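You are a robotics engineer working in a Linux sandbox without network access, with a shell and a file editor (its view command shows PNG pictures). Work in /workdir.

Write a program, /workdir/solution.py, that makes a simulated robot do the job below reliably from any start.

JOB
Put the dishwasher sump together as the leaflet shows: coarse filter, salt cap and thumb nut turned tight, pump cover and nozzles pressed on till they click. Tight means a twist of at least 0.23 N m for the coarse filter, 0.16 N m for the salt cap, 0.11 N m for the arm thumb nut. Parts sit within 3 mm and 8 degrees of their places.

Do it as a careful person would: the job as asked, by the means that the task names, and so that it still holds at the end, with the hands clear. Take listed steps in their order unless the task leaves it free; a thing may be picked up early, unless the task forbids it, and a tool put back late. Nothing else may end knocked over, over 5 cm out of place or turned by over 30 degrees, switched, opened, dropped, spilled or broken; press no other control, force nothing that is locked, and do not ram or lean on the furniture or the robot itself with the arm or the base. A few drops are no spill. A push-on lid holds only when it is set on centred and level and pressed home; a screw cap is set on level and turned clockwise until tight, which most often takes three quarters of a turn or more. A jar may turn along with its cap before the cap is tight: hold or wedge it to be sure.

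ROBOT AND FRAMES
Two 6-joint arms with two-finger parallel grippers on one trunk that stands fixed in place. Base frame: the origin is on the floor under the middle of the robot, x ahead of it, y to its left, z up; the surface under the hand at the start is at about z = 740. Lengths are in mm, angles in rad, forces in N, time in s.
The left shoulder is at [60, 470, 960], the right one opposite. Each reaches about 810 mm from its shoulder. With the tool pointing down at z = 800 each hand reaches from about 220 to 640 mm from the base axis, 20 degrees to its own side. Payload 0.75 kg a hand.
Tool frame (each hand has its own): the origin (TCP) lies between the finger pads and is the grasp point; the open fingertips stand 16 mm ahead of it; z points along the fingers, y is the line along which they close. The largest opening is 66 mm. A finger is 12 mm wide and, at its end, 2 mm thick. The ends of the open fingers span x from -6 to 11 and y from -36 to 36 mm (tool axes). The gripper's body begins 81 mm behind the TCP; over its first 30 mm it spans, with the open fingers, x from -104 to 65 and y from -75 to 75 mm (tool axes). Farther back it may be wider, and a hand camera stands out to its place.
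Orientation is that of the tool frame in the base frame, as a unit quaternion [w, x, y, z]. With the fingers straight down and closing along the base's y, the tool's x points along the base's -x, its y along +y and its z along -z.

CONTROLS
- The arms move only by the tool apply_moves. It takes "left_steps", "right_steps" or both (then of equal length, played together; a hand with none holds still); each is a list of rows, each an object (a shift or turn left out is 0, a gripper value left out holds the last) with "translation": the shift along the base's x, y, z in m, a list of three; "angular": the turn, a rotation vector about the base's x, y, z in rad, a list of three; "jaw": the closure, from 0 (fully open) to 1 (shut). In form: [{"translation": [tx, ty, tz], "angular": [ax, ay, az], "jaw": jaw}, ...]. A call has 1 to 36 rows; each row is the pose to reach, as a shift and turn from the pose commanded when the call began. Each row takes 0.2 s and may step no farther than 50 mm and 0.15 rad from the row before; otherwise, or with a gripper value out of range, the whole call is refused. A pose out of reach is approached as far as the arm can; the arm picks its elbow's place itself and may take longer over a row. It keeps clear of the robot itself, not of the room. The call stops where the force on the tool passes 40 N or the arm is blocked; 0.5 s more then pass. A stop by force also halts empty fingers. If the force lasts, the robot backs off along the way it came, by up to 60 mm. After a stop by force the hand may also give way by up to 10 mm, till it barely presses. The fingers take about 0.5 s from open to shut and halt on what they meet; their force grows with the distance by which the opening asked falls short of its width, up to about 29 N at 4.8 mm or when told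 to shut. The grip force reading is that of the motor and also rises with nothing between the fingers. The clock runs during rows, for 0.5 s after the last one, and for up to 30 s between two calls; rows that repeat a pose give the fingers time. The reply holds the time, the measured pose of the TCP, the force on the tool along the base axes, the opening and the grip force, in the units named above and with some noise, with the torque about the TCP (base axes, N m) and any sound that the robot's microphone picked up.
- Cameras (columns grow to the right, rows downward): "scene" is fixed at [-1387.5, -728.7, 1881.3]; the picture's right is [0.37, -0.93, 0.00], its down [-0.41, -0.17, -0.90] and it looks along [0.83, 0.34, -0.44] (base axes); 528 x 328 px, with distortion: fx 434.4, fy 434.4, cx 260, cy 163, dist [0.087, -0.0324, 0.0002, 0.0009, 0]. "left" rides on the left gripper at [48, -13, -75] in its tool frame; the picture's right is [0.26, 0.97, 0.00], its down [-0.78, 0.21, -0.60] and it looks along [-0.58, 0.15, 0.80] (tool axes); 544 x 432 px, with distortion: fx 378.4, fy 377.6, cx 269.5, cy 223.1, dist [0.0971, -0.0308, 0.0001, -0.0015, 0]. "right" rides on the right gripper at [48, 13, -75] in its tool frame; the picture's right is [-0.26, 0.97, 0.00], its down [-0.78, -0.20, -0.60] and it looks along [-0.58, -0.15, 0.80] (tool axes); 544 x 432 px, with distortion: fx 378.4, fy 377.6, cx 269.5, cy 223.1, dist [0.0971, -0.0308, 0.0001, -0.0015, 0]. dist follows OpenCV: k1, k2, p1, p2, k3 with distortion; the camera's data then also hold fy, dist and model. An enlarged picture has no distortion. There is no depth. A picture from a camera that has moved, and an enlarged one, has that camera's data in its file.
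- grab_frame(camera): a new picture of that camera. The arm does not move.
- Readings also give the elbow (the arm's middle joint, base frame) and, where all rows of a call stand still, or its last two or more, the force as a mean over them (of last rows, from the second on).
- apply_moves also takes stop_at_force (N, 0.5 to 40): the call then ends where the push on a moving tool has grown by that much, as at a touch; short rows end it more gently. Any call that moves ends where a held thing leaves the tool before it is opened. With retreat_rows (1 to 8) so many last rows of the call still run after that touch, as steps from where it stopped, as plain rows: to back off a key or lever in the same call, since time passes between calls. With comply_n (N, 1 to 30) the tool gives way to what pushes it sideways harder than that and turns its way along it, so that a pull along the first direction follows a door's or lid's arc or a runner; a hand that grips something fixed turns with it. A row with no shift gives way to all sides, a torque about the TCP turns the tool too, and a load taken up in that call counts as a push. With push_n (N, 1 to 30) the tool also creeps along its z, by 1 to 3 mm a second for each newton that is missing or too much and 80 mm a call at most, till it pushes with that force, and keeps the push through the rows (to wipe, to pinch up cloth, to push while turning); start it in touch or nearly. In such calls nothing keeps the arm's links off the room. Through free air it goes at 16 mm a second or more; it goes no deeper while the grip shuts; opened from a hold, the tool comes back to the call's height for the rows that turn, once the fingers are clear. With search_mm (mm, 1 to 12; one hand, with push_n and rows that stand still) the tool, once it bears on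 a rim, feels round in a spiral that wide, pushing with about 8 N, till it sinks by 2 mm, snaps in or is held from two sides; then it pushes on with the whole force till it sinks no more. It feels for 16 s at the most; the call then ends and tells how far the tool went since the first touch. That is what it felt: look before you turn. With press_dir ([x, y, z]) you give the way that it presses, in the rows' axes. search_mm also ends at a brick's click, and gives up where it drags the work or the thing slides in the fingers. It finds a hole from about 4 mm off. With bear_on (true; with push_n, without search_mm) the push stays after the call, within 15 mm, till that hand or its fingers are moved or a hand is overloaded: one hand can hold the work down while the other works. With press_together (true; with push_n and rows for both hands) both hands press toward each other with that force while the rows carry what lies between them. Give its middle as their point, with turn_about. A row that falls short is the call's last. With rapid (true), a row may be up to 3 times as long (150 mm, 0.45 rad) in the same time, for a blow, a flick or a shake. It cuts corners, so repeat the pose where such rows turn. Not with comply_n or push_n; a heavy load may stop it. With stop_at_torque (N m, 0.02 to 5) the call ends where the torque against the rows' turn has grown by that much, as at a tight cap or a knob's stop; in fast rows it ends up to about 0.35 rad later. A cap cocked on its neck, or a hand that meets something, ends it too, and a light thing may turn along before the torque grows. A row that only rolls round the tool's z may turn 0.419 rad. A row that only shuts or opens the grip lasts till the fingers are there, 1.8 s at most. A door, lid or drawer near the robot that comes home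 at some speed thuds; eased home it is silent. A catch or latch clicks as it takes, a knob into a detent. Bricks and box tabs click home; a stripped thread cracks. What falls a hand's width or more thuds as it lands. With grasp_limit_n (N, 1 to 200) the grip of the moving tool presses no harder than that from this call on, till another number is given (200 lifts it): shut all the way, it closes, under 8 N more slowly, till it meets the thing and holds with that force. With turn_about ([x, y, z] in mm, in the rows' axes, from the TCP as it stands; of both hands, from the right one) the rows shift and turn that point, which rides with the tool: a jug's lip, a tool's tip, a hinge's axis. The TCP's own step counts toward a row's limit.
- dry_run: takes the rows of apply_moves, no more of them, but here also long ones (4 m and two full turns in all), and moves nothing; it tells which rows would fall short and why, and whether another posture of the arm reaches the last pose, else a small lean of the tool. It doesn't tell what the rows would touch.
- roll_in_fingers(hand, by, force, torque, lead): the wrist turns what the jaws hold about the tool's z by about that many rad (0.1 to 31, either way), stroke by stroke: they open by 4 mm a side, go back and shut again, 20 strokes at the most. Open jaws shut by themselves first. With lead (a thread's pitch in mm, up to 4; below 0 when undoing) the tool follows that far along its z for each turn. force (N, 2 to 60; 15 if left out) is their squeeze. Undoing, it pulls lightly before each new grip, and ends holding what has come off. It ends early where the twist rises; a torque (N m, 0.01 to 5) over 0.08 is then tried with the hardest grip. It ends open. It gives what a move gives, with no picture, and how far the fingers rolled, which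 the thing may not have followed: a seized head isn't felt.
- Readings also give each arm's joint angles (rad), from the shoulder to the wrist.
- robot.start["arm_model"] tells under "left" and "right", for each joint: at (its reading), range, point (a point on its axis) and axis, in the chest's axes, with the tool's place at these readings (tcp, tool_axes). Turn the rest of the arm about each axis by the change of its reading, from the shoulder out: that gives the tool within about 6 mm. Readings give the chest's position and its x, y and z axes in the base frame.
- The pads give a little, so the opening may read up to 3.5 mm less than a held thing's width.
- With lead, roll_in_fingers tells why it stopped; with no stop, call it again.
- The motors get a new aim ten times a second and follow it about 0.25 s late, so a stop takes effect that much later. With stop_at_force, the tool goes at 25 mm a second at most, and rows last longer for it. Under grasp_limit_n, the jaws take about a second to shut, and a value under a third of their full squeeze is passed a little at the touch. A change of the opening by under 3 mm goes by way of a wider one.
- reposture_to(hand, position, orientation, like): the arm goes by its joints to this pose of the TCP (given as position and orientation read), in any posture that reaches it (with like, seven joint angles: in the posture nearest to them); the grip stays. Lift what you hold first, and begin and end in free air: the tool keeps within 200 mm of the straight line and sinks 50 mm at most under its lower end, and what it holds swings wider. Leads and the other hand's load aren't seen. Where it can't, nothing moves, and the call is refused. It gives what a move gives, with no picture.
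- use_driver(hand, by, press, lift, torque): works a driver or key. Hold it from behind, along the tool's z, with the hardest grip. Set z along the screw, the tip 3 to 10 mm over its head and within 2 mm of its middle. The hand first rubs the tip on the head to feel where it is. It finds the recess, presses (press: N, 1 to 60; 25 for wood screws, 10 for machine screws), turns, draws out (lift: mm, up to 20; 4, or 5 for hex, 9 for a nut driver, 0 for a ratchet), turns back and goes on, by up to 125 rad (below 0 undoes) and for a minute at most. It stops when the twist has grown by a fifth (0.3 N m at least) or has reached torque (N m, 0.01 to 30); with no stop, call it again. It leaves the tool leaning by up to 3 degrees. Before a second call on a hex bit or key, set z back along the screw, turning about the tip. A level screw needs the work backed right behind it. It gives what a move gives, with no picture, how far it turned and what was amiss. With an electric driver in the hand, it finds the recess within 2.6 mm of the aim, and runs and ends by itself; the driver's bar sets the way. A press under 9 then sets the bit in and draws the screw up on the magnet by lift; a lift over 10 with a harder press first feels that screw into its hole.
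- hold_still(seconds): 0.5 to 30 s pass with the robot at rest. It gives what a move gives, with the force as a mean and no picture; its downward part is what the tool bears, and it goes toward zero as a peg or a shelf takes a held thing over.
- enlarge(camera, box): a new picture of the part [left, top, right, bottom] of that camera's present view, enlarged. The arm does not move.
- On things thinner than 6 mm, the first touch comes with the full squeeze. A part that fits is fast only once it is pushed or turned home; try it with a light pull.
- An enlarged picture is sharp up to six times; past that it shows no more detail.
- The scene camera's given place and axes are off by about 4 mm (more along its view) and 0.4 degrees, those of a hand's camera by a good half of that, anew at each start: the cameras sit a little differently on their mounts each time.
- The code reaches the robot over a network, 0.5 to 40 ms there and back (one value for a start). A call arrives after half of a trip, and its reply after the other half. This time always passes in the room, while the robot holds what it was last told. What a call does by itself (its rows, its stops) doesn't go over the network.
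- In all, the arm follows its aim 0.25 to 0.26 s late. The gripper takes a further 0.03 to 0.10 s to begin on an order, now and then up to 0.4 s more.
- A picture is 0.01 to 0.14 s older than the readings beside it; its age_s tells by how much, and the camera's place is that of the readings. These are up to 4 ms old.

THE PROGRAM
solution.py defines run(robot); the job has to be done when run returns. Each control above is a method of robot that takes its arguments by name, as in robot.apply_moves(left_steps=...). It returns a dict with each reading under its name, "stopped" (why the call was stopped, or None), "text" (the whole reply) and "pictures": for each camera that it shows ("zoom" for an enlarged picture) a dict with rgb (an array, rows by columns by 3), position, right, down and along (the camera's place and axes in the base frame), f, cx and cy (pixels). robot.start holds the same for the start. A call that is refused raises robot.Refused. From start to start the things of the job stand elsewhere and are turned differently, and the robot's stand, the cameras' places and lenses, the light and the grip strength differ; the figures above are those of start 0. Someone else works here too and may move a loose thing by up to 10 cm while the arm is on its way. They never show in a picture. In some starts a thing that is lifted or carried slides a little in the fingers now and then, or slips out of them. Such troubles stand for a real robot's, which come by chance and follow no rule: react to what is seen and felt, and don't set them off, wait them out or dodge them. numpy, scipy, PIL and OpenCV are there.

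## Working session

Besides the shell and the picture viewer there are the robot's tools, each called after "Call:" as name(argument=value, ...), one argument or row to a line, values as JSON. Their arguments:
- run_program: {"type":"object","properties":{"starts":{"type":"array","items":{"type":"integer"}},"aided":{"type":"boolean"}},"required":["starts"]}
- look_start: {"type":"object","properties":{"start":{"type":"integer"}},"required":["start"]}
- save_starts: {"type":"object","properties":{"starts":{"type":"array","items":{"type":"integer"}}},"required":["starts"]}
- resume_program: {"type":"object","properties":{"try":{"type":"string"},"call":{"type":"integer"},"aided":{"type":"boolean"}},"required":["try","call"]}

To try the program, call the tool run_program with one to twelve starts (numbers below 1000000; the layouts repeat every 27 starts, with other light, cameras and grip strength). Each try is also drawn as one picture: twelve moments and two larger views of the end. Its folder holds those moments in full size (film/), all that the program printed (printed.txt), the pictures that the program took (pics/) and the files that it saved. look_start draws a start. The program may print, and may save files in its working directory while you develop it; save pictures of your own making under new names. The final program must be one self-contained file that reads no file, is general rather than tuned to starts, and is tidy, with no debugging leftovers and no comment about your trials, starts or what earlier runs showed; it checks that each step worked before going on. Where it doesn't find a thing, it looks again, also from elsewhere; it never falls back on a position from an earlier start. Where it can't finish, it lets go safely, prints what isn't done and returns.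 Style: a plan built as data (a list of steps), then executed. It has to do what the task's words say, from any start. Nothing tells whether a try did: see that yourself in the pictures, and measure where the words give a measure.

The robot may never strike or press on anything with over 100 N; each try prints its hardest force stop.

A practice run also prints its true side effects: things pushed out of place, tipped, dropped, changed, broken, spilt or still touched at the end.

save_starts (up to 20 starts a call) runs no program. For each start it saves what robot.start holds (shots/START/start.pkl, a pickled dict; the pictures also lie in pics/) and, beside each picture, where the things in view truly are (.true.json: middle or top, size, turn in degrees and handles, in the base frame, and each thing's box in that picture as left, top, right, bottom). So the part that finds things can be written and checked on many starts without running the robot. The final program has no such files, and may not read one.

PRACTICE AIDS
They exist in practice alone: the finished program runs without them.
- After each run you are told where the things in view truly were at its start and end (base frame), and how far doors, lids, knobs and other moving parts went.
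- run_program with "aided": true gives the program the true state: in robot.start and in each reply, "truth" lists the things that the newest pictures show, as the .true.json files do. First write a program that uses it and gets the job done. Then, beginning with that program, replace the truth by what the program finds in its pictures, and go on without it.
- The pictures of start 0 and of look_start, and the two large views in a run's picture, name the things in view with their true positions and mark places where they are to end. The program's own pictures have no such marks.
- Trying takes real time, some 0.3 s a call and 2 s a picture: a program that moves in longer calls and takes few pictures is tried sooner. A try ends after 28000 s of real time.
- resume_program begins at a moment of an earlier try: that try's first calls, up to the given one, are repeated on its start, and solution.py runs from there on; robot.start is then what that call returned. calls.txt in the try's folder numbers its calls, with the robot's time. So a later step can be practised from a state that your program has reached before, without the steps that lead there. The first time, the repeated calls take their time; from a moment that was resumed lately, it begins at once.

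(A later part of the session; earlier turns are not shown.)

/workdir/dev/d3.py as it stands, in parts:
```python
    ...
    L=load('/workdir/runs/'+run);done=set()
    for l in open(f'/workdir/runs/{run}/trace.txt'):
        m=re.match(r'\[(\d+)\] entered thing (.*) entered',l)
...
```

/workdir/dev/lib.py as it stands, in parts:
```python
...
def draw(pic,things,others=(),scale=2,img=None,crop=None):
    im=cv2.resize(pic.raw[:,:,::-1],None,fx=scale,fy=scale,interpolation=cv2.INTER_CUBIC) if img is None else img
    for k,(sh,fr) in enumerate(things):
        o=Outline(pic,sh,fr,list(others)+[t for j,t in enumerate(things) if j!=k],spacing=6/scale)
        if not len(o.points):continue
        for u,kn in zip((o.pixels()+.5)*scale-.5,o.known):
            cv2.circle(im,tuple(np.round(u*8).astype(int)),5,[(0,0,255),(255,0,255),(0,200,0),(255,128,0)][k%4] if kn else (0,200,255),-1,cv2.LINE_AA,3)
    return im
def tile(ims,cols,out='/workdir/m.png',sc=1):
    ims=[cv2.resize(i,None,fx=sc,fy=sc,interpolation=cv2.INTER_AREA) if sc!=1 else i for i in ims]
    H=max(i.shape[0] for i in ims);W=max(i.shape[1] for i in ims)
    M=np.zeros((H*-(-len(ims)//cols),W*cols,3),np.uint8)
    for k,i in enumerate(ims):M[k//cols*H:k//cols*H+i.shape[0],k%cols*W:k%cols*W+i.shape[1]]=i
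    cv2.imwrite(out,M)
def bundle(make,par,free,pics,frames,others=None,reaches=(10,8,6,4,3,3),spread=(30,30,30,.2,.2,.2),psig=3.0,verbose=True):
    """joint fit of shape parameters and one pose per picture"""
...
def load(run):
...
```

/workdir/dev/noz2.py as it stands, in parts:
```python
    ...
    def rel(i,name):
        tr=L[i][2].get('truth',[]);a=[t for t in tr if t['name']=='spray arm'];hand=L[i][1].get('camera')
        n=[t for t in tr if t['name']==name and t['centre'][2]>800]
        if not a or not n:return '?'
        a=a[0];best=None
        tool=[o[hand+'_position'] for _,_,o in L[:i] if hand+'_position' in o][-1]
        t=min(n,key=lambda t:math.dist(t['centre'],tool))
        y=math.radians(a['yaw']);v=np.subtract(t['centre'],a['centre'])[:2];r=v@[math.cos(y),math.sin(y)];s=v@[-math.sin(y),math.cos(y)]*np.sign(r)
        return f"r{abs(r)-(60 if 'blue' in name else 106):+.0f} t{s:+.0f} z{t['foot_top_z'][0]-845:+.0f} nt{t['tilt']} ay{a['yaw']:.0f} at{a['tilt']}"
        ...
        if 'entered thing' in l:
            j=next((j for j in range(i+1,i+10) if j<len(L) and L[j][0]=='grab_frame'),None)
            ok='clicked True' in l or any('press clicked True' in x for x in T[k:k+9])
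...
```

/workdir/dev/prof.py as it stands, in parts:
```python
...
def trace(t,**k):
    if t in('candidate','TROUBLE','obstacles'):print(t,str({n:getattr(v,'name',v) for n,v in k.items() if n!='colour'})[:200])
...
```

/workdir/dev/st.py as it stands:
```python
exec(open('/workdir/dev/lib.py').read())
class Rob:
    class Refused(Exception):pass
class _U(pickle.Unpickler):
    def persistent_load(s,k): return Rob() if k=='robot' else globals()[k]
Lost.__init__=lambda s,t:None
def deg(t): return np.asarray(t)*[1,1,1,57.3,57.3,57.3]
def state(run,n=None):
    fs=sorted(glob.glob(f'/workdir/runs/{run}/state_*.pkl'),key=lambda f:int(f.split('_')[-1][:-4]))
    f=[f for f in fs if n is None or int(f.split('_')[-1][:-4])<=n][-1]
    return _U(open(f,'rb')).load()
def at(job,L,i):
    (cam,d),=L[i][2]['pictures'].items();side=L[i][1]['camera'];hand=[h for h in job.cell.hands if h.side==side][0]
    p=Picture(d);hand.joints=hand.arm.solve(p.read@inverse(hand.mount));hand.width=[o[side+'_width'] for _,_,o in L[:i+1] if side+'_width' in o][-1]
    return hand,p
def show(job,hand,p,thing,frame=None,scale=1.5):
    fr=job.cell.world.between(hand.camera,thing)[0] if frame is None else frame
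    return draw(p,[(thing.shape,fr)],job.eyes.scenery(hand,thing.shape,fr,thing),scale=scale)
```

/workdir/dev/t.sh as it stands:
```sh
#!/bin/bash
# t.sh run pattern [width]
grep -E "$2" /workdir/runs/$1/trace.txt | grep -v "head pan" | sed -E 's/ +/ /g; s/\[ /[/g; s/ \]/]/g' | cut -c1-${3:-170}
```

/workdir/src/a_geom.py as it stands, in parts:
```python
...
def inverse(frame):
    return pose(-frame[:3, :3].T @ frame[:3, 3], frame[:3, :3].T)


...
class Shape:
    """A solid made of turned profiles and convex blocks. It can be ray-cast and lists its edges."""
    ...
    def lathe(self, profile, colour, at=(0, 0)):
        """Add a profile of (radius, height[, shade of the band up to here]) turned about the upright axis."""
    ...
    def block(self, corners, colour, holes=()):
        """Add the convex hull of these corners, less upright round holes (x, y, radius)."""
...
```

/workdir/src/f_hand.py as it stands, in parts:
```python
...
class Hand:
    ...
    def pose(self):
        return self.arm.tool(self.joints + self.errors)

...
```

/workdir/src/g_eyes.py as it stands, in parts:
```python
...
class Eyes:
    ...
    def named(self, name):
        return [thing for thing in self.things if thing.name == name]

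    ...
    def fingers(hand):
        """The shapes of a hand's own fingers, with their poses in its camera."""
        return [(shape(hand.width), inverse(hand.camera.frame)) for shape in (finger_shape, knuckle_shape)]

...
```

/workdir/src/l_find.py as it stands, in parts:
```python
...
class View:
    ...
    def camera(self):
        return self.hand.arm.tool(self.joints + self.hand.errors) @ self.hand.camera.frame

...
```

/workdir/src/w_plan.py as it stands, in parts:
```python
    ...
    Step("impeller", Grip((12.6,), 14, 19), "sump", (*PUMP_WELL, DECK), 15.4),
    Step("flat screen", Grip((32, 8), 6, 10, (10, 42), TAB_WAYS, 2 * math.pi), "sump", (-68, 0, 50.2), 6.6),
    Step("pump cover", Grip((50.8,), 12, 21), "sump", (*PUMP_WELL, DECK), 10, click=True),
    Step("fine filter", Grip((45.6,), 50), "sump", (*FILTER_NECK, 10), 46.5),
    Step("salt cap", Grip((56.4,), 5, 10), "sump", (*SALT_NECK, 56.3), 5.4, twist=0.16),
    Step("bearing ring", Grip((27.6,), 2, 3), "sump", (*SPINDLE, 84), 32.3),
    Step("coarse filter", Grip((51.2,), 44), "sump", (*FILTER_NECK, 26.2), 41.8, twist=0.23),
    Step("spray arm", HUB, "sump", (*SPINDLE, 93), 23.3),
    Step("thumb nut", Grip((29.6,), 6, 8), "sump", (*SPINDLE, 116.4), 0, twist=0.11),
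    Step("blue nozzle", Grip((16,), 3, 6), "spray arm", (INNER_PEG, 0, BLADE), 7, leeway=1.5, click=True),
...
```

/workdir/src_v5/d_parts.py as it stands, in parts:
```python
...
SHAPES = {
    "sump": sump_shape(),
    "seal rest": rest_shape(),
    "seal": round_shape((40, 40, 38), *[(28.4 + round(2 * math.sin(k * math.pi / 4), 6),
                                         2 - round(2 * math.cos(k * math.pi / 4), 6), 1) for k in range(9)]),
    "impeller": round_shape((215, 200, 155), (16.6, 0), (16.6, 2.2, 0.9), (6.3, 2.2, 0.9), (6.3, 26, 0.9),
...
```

```bash
cd /workdir && ./dev/t.sh 034_start128 'prospect|fetch|route|TROUBLE|STOPPED|lower|shut|TEXT|drag' 170 | head -60
```

```text
[96] prospect now -136.77 best (np.float64(119.18051960233886), array([-32.04293994, 18.5 , 0.]))
[97] lower miss [3.21 1.17 -41.09]
[98] lower miss [-1.68 -1.36 -19.8]
[99] lower miss [1.45 0.7 -1.98]
[100] lower miss [-0.58 -0.75 -2.16]
[101] lower miss [0.02 -0.84 0.32]
[102] shut hand right thing sump width 43.70 expected 43 miss [0.02 -0.84 0.32]
[103] drag miss [-15.77 18.82 -0.] F [16.9 1.9 -4.7] lag [2.16 -3.08 0.13 0.73 -0.05 -1.12]
[104] drag miss [-6.45 10.83 -0.] F [16.6 -1. -3.5] lag [2.78 -2.76 -0.47 0.99 0.05 -1.65]
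[105] drag miss [7.96 -4.22 -0.] F [1.5 -8.9 -4.9] lag [1.89 -2.42 -0.8 0.53 -0.69 -1.57]
[110] route seal left merit -24.13 tilt,way,yaw [33. 80. -20.] None
[116] lower miss [1.97 -0.91 -9.62]
[117] lower miss [-0.36 0.11 -4.42]
[118] lower miss [-0.02 -0.52 1.63]
[119] shut hand left thing seal width 58.40 expected 61 miss [-0.02 -0.52 1.63]
[124] lower miss [1.35 -0.74 -8.32]
[125] lower miss [-0.39 -1.66 -3.75]
[126] lower miss [0.28 -0.22 -0.15]
[139] route impeller right merit -121.12 tilt,way,yaw [33. 10. 130.] None
[145] lower miss [-0.43 0.81 -16.13]
[146] lower miss [-2.87 -0.26 -17.04]
[147] lower miss [-5.02 -1.49 -17.73]
[148] lower miss [-4.07 -0.55 -16.69]
[149] lower miss [-4.16 -1.22 -16.47]
[150] TROUBLE what the fingers did not get down round the impeller
[150] route impeller right merit -122.35 tilt,way,yaw [36. 20. 120.] None
[154] lower miss [0.75 -3.18 -20.66]
[155] lower miss [-4.5 -2.88 -22.54]
[156] lower miss [-5.69 -1.87 -22.41]
[157] lower miss [-5.62 -1.24 -21.5]
[158] STOPPED stopped in row 4 (right hand): the force on the tool passed its limit at 40 N (the readings are from after the stop); the commanded pose is now the measured
[159] TROUBLE what the fingers did not get down round the impeller
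[159] route impeller right merit -122.38 tilt,way,yaw [36. 0. 140.] None
[163] lower miss [0.52 1.18 -19.1]
[164] lower miss [-4.31 -0.55 -20.85]
[165] lower miss [-6.18 -0.7 -21.14]
[166] lower miss [-6.06 -0.91 -20.58]
[167] lower miss [-5.3 -0.74 -19.48]
[168] STOPPED stopped in row 4 (right hand): the force on the tool passed its limit at 40 N (the readings are from after the stop); the commanded pose is now the measured
[169] TROUBLE what the fingers did not get down round the impeller
[169] route impeller right merit -124.75 tilt,way,yaw [39. 30. 110.] None
[171] TROUBLE what the impeller is not where it was
[187] route impeller right merit -124.75 tilt,way,yaw [39. 30. 110.] None
[189] TROUBLE what the impeller is not where it was
[205] route impeller right merit -124.75 tilt,way,yaw [39. 30. 110.] None
[207] TROUBLE what the impeller is not where it was
```

```bash
cd /workdir && for s in 123 133; do ./dev/t.sh 034_start$s 'prospect|fetch|route orange|TROUBLE|STOPPED|TEXT|candidate.*orange' 170 | head -22; done
```

```text
[87] candidate thing orange nozzle at [290. 136. 740.] share 0.89 colour [275.56 142.72 44.52] gap 1.02
[90] candidate thing orange nozzle at [388. -4. 740.] share 0.98 colour [239.33 120.59 32.7] gap 1.39
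[94] prospect now -99.83 best (np.float64(99.83085734787184), array([-3.70000000e+01, 4.53119316e-15, 0.00000000e+00]))
[1007] route orange nozzle left merit -6.43 tilt,way,yaw [18. -50. -90.] None
[1010] TROUBLE what the orange nozzle is not where it was
[1027] candidate thing orange nozzle at [302. 68. 740.] share 0.88 colour [249.15 127.85 41.42] gap 0.98
[1029] route orange nozzle left merit -6.02 tilt,way,yaw [18. -60. -80.] None
[1061] route orange nozzle right merit -109.19 tilt,way,yaw [0. 60. -120.] None
[1067] STOPPED stopped in row 3 (right hand): the force on the tool passed its limit at 64 N (the readings are from after the stop); the commanded pose is now the measure
[1068] TROUBLE what the fingers did not get down round the orange nozzle
[1070] route orange nozzle right merit -109.53 tilt,way,yaw [0. 30. -90.] None
[1075] STOPPED stopped in row 3 (right hand): the force on the tool passed its limit at 67 N (the readings are from after the stop); the commanded pose is now the measure
[1076] TROUBLE what the fingers did not get down round the orange nozzle
[1078] route orange nozzle right merit -109.63 tilt,way,yaw [0. 90. -150.] None
[1083] STOPPED stopped in row 3 (right hand): the force on the tool passed its limit at 47 N (the readings are from after the stop); the commanded pose is now the measure
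[1084] TROUBLE what the fingers did not get down round the orange nozzle
[1086] route orange nozzle right merit -109.97 tilt,way,yaw [0. 0. -60.] None
[1091] STOPPED stopped in row 3 (right hand): the force on the tool passed its limit at 60 N (the readings are from after the stop); the commanded pose is now the measure
[1092] TROUBLE what the fingers did not get down round the orange nozzle
[1094] route orange nozzle right merit -110.08 tilt,way,yaw [0. 120. -180.] None
[1099] STOPPED stopped in row 3 (right hand): the force on the tool passed its limit at 63 N (the readings are from after the stop); the commanded pose is now the measure
[1100] TROUBLE what the fingers did not get down round the orange nozzle
[90] candidate thing orange nozzle at [648. -58. 740.] share 0.81 colour [258.83 140.34 49.69] gap 0.68
[93] candidate thing orange nozzle at [638. 100. 740.] share 0.91 colour [265.9 141.95 51.81] gap 0.65
[102] prospect now -100.83 best (np.float64(100.83455155850896), array([-27.71281292, 16. , 0.]))
[116] fetch blue nozzle left merit -55.89 tilt,way,yaw [57. -60. 60.] [370. -30.]
[139] fetch orange nozzle right merit -49.24 tilt,way,yaw [51. 60. -120.] [370. -90.]
[142] TROUBLE what the orange nozzle is not where it was
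[142] fetch orange nozzle right merit -47.51 tilt,way,yaw [51. 60. -30.] [355. 135.]
[162] candidate thing orange nozzle at [658. 24. 740.] share 0.91 colour [251.79 134.03 52.94] gap 0.49
[165] TROUBLE what the right hand doesn't reach
[1082] route orange nozzle left merit -13.34 tilt,way,yaw [33. -50. -90.] None
[1136] route orange nozzle left merit -inf tilt,way,yaw [0. -180. 0.] None
[1136] TROUBLE what no hand can bring the orange nozzle to its place
[1138] route orange nozzle left merit -inf tilt,way,yaw [0. -180. 0.] None
[1138] TROUBLE what no hand can bring the orange nozzle to its place
[1140] route orange nozzle left merit -inf tilt,way,yaw [0. -180. 0.] None
[1140] TROUBLE what no hand can bring the orange nozzle to its place
[1142] route orange nozzle left merit -inf tilt,way,yaw [0. -180. 0.] None
[1142] TROUBLE what no hand can bring the orange nozzle to its place
[1144] route orange nozzle left merit -inf tilt,way,yaw [0. -180. 0.] None
[1144] TROUBLE what no hand can bring the orange nozzle to its place
[1146] route orange nozzle left merit -inf tilt,way,yaw [0. -180. 0.] None
[1146] TROUBLE what no hand can bring the orange nozzle to its place
```

```bash
cd /workdir && cat > /tmp/a.py <<'E'
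exec(open('/workdir/dev/st.py').read())
ims=[]
for s in (108,109,110,112,114,118,119,121,123,133):
    L=load(f'/workdir/runs/034_start{s}')
    T=open(f'/workdir/runs/034_start{s}/trace.txt').read().split('\n')
    k0=[int(l[1:l.index(']')]) for l in T if 'KEEP blue' in l][0]
    idx=[i for i in range(k0+5,len(L)) if L[i][0]=='grab_frame' and any(f[0]=='spray arm' for f in L[i][2].get('fits',[])) and L[i+1][0]=='enlarge']
    i=idx[0];d=list(L[i][2]['pictures'].values())[0]
    ims.append(cv2.resize(d['rgb'][:230,:,::-1],None,fx=1.7,fy=1.7,interpolation=cv2.INTER_CUBIC))
tile(ims[:8],2)
E
python3 /tmp/a.py
```

```text
(no output)
```

View /workdir/m.png

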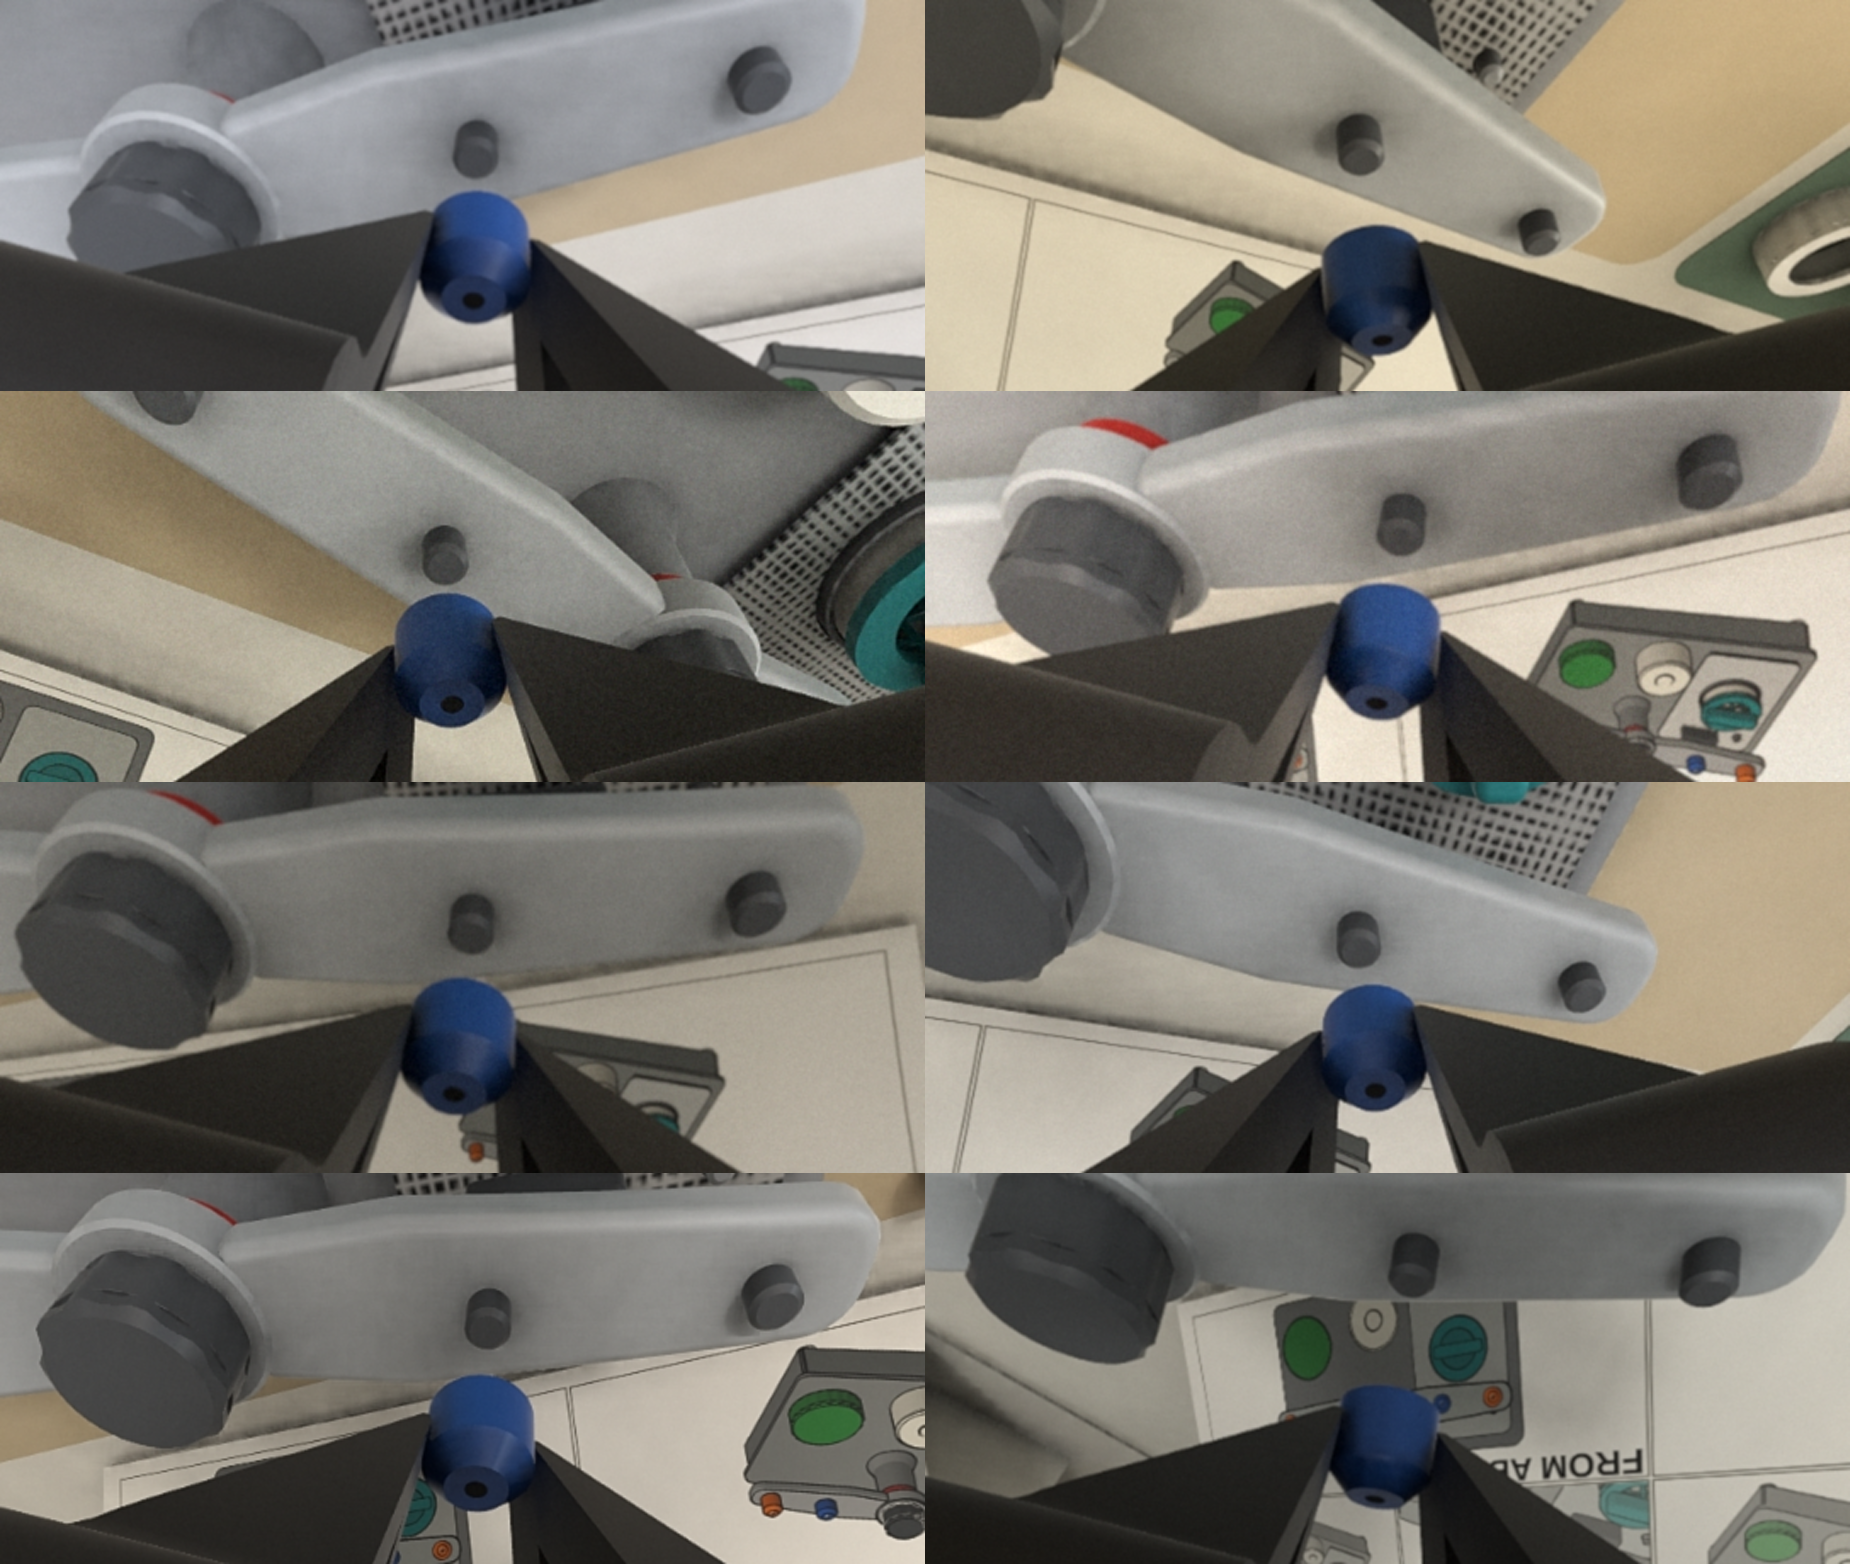

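```bash
cd /workdir && cat > /tmp/a.py <<'E'
exec(open('/workdir/dev/st.py').read())
data=[];D={'blue nozzle':[],'orange nozzle':[]};Z=[]
for s in (108,109,110,111,112,114,118,119,121,123,133):
    run=f'034_start{s}';L=load('/workdir/runs/'+run)
    T=open(f'/workdir/runs/{run}/trace.txt').read().split('\n')
    k0=[int(l[1:l.index(']')]) for l in T if 'KEEP blue' in l][0]
    for i in range(k0,len(L)):
        tr=L[i][2].get('truth',[])
        if L[i][0]=='grab_frame':
            for n in D:
                c=[t['centre'] for t in tr if t['name']==n and 850<t['centre'][2]<857 and t['tilt']==0]
                if len(c)==2 and math.dist(*c)>100:D[n].append(math.dist(*c)/2)
    idx=[i for i in range(k0+5,len(L)-1) if L[i][0]=='grab_frame' and any(f[0]=='spray arm' for f in L[i][2].get('fits',[])) and L[i+1][0]=='enlarge' and any('nozzle' in f[0] for f in L[i+1][2].get('fits',[]))]
    for i in idx[::max(1,len(idx)//7)]:
        job,k=state(run,i);hand,p=at(job,L,i);arm,=job.eyes.named('spray arm')
        F=[f for f in L[i][2]['fits'] if f[0]=='spray arm'][-1][1]
        if not any(f'[{i}] sight' in l and 'spray arm True' in l for l in T):continue
        others=job.eyes.fingers(hand)+[(SHAPES[f[0]],f[1]) for f in L[i+1][2]['fits'] if 'nozzle' in f[0]][-1:]
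        tr={t['name']:t for t in L[i][2]['truth']}
        for t in job.eyes.things:
            if t.parent is arm: others.append((t.shape,F@t.frame))
            elif t.name in('sump','thumb nut','flat screen','coarse filter','salt cap','pump cover','bearing ring'): others.append((t.shape,inverse(hand.camera.pose())@t.pose()))
        data.append((run,i,p,F,others))
print({n:(np.mean(v),len(v)) for n,v in D.items()},len(data))
pickle.dump(data,open('/tmp/arm.pkl','wb'))
E
python3 /tmp/a.py
cat > /tmp/b.py <<'E'
exec(open('/workdir/dev/st.py').read())
data=pickle.load(open('/tmp/arm.pkl','rb'))
def make(w0,w1,w2,w3,x1,x2,x3,z0,z3,c,pr,ph,pc,hr,hh,hc,p1,p2):
    grey=(198,196,193)
    shape=Shape().lathe([(hr,0),(hr,hh-hc,.85),(hr-hc,hh,.95),(7.4,hh,.95),(7.4,0,.5)],grey)
    for side in (-1,1):
        W=((12,w0),(x1,w1),(x2,w2),(x3,w3))
        shape.block([(side*(x-inset*(x>100)*(.5+.5*(x==x3))),e*(y-inset*(1-.5*(x==x3))),z) for x,y in W for e in(-1,1) for z,inset in((z0,c),(z0+c,0),(z3-c,0),(z3,c))],grey)
        pl,co,ho=shape.blocks[-1];shape.blocks[-1]=(pl,np.tile(np.multiply(grey,.95),(len(pl),1)),ho)
        for peg in (p1,p2):
            shape.lathe([(pr,z3),(pr,ph-pc,1),(pr-pc,ph,1),(0,ph,1)],(80,82,88),(side*peg,0))
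    return shape
par=dict(w0=12.9,w1=16,w2=11.6,w3=6.8,x1=45.2,x2=116,x3=122,z0=0.5,z3=12,c=2,pr=3.9,ph=18.6,pc=.8,hr=18,hh=12.8,hc=.8,p1=60,p2=106)
d=data[::2]
par,fr=bundle(make,par,['w0','w1','w2','w3','x1','x2','x3','z0','c','pr','ph','hr','hh','p1'],[x[2] for x in d],[x[3] for x in d],[x[4] for x in d],reaches=(6,5,4,3,3),spread=(3,3,3,.03,.03,.03))
pickle.dump((par,fr),open('/tmp/armfit.pkl','wb'))
sh=make(**par)
tile([draw(x[2],[(sh,F)],x[4],scale=1.7)[:400] for x,F in list(zip(d,fr))[::6]],2)
E
python3 /tmp/b.py
```

```text
{'blue nozzle': (np.float64(nan), 0), 'orange nozzle': (np.float64(nan), 0)} 83
share [0.99 0.95 0.92 0.93 0.86 0.94 0.95 0.96 0.94 0.9  0.99 0.96 0.97 0.96 0.98 0.96 0.95 0.94 1.   0.96 0.95 0.96 0.88 0.86 0.97 0.97 0.94 0.96 0.94 0.95 0.88 0.92 0.85 0.81 0.88 0.96 0.87 0.97 0.96
 0.91 0.99 0.91]
w0=12.43(0.01), w1=15.50(0.02), w2=10.83(0.02), w3=5.52(0.07), x1=45.10(0.15), x2=116.48(0.00), x3=121.50(0.04), z0=-0.47(0.05), c=1.81(0.00), pr=3.94(0.01), ph=18.51(0.04), hr=18.74(0.02), hh=12.16(0.05), p1=60.16(0.05)
numpy/_core/fromnumeric.py:3860: RuntimeWarning: Mean of empty slice.
  return _methods._mean(a, axis=axis, dtype=dtype,
numpy/_core/_methods.py:144: RuntimeWarning: invalid value encountered in scalar divide
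  ret = ret.dtype.type(ret / rcount)
```

View /workdir/m.png

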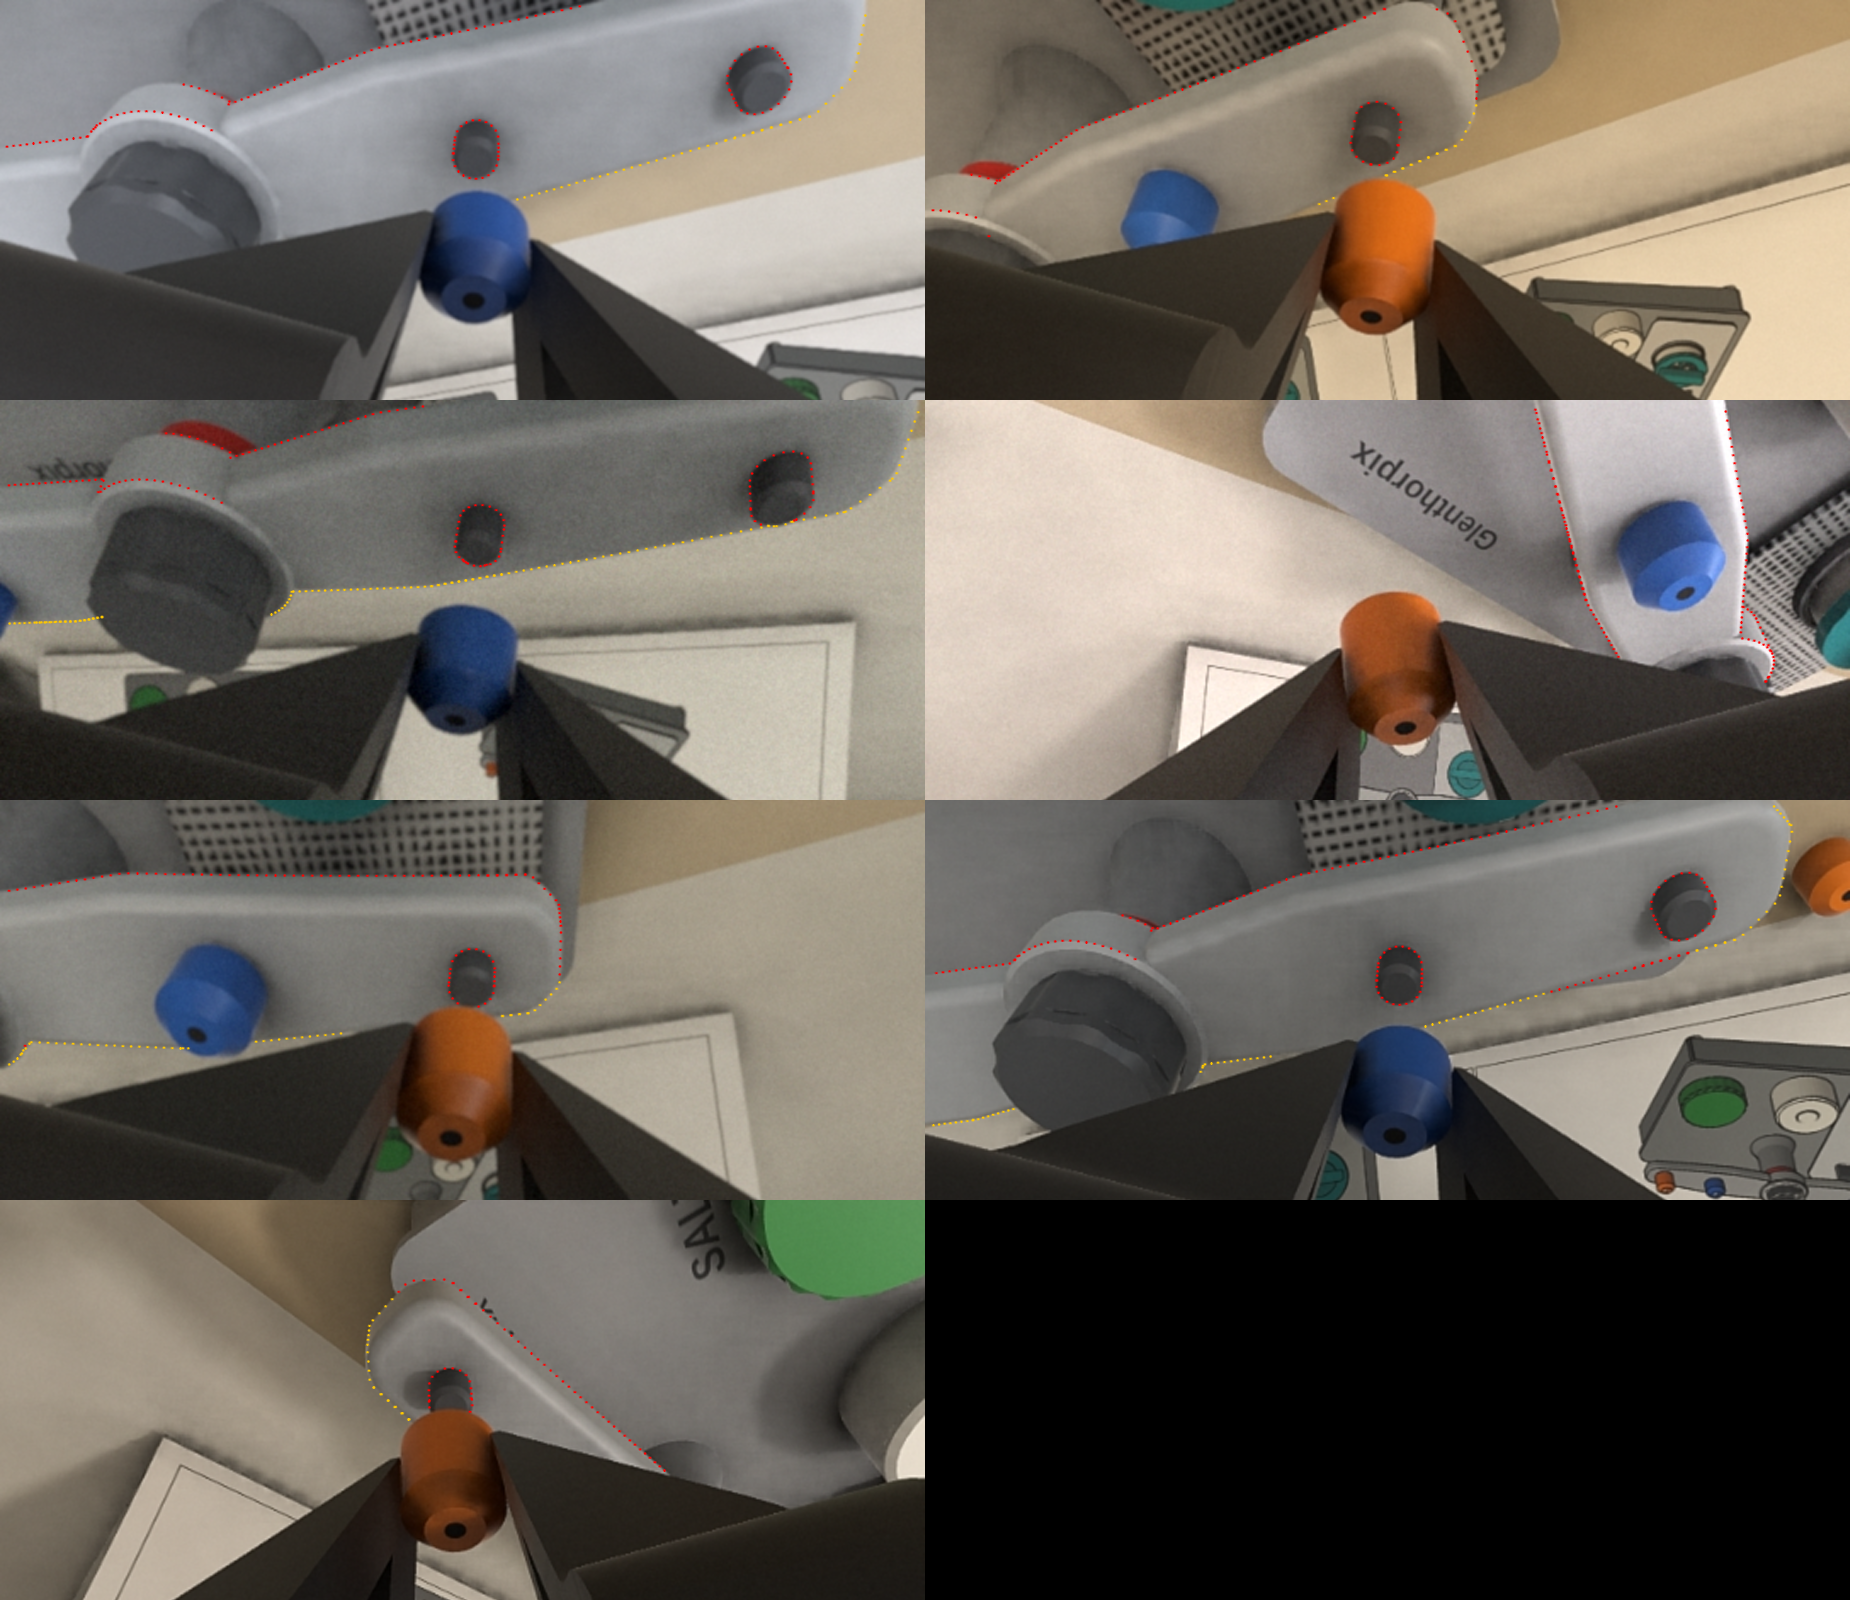

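```bash
cd /workdir && python3 - <<'E'
import glob,re
for d in sorted(glob.glob('runs/034*')):
    cur=None;out=[]
    for l in open(d+'/trace.txt'):
        l=re.sub(r' +',' ',l).replace('[ ','[')
        if 'entered thing' in l:
            n=l.split('thing ')[1].split(' entered')[0];z=float(l.split('off [')[1].split()[2])
            cur=[n[:2],z,[],None];out.append(cur)
        if '] press' in l:
            cur[2].append((float(l.split(' z ')[1]),'True' in l))
    print(d[-3:],' | '.join(f"{n} {z:.1f}:"+','.join(f'{a-p[0][0]:.0f}' for a,_ in p)+('C' if p[-1][1] else '') for n,z,p,_ in out if p))
E
for s in 108 109 110 111 112 114 118 119 121 123 133; do echo -n "$s: "; ./dev/t.sh 034_start$s 'entered thing' | grep -v nozzle | sed -E 's/.*thing (.{4}).* entered (.).*off \[[^ ]+ [^ ]+ ([^ ]+).*/\1\2\3/' | tr '\n' ' '; echo; done
```

```text
108 bl -0.1:0C | or -3.0:0C
109 bl -0.1:0C | or -3.5:0,-6,-18,-22,-29,-36,-42 | or -5.4:0,-8,-17,-21,-29,-35,-41 | or -3.1:0,-3C | or -1.6:0,-3C
110 bl -0.8:0C | or -3.2:0,-3C | or -7.9:0,-7,-14,-21,-30,-35,-40 | or -3.0:0,-1,-3C
111 bl -0.8:0C | or -4.0:0C | or -2.7:0,-0,-1,-2,-3,-4,-4 | or -9.2:0,-10,-16,-22,-35,-38,-44 | or -8.3:0,-4,-10,-20,-25,-35,-37 | or -2.6:0C
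112 bl -0.6:0C | bl -0.7:0C | or -2.5:0C | or -2.2:0,-4C
114 bl -0.2:0C | or -4.6:0,-2,-5,-8,-10,-11,-12 | or -2.4:0,-2C | or -2.5:0C
118 bl -0.2:0C
119 bl -0.1:0,-1,-1,-2,-2,-4,-6 | bl -0.2:0,-2C | bl -0.4:0C | or -2.5:0,-3C | or -2.1:0,-1,-2,-9,-10,-10,-11 | or -3.6:0C | or -2.9:0,-1,-5C
121 bl -1.2:0C | bl -1.6:0C | or -2.9:0,-3C | or -5.0:0,-6,-10,-15,-20,-26,-32 | or -4.9:0,-1C
123 bl -0.2:0C | or -3.4:0,-3C
128 
133 bl -0.5:0C | or -2.9:0,-3C
108: sealT2.7 impeT1.82 flatT-0.09 pumpT-0.05 fineT-0.26 saltT-0.17 bearT-0.38 coarT0.99 spraT-0.05 thumT1.24 
109: sealT2.06 impeT2.79 impeT3.02 impeT2.71 impeT3.56 flatT-0.9 pumpT0.22 fineT0.27 saltT0.19 bearT-0.44 coarT0.21 spraT-0.02 thumT0.26 
110: sealT1.75 impeT6.29 impeT1.21 flatT-1.41 pumpT0.25 fineT-0.02 saltT-0.74 bearT-0.05 coarT1. spraT0. thumT0.2 
111: sealT1.81 impeT-0.35 flatT-1.01 pumpT0.35 fineT-0.6 saltT-0.09 bearT-0.82 coarT0.92 spraT-0.2 thumT0.57 
112: sealT0.06 impeF15.58 impeF14.46 impeT-0.3 flatT-1.38 pumpT-0.28 fineT0. saltT-0.56 bearT-0.92 coarT0.31 spraT-0.47 thumT0.02 
114: sealT1.56 impeT1.72 flatT-1.19 pumpT0.54 fineT-0.4 saltT0.04 bearT-0.33 coarT0.59 spraT-0.18 thumT0.51 
118: sealT5.03 sealT4.91 sealT4.83 sealT4.58 impeT2.26 impeT2.88 impeT3.08 impeF16.77 impeF17.22 impeF17.51 impeF18.48 impeT1.85 flatT0.2 pumpT0.73 fineT2.65 fineT2.88 fineT2.83 fineT2.55 saltT-0.21 bearT-0.67 coarT1.11 spraT-0.12 thumT1.06 
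119: sealT1.09 impeT1.63 flatT-0.73 pumpT0.14 fineT-0.46 saltT-0.08 bearT-0.16 coarT0.98 spraT0.41 thumT0.74 
121: sealT3.03 impeF15.49 impeT0.47 flatT-1.63 pumpT1.19 fineT-0.62 saltT-0.19 bearT-0.06 coarT0.53 spraT-0.05 thumT0.8 
123: sealT2.24 impeF17.25 impeT3.08 impeT2.99 impeF19.31 impeF17.64 impeT3.48 flatT-0.85 pumpT0.78 fineT-0.44 saltT0.41 bearT-0.8 coarT1.18 spraT0.35 thumT0.11 
133: sealT1.95 impeT0.54 flatT-0.68 pumpT0.21 fineT-0.5 saltT-0.22 bearT-0.25 coarT0.66 spraT0.17 thumT0.19 
```

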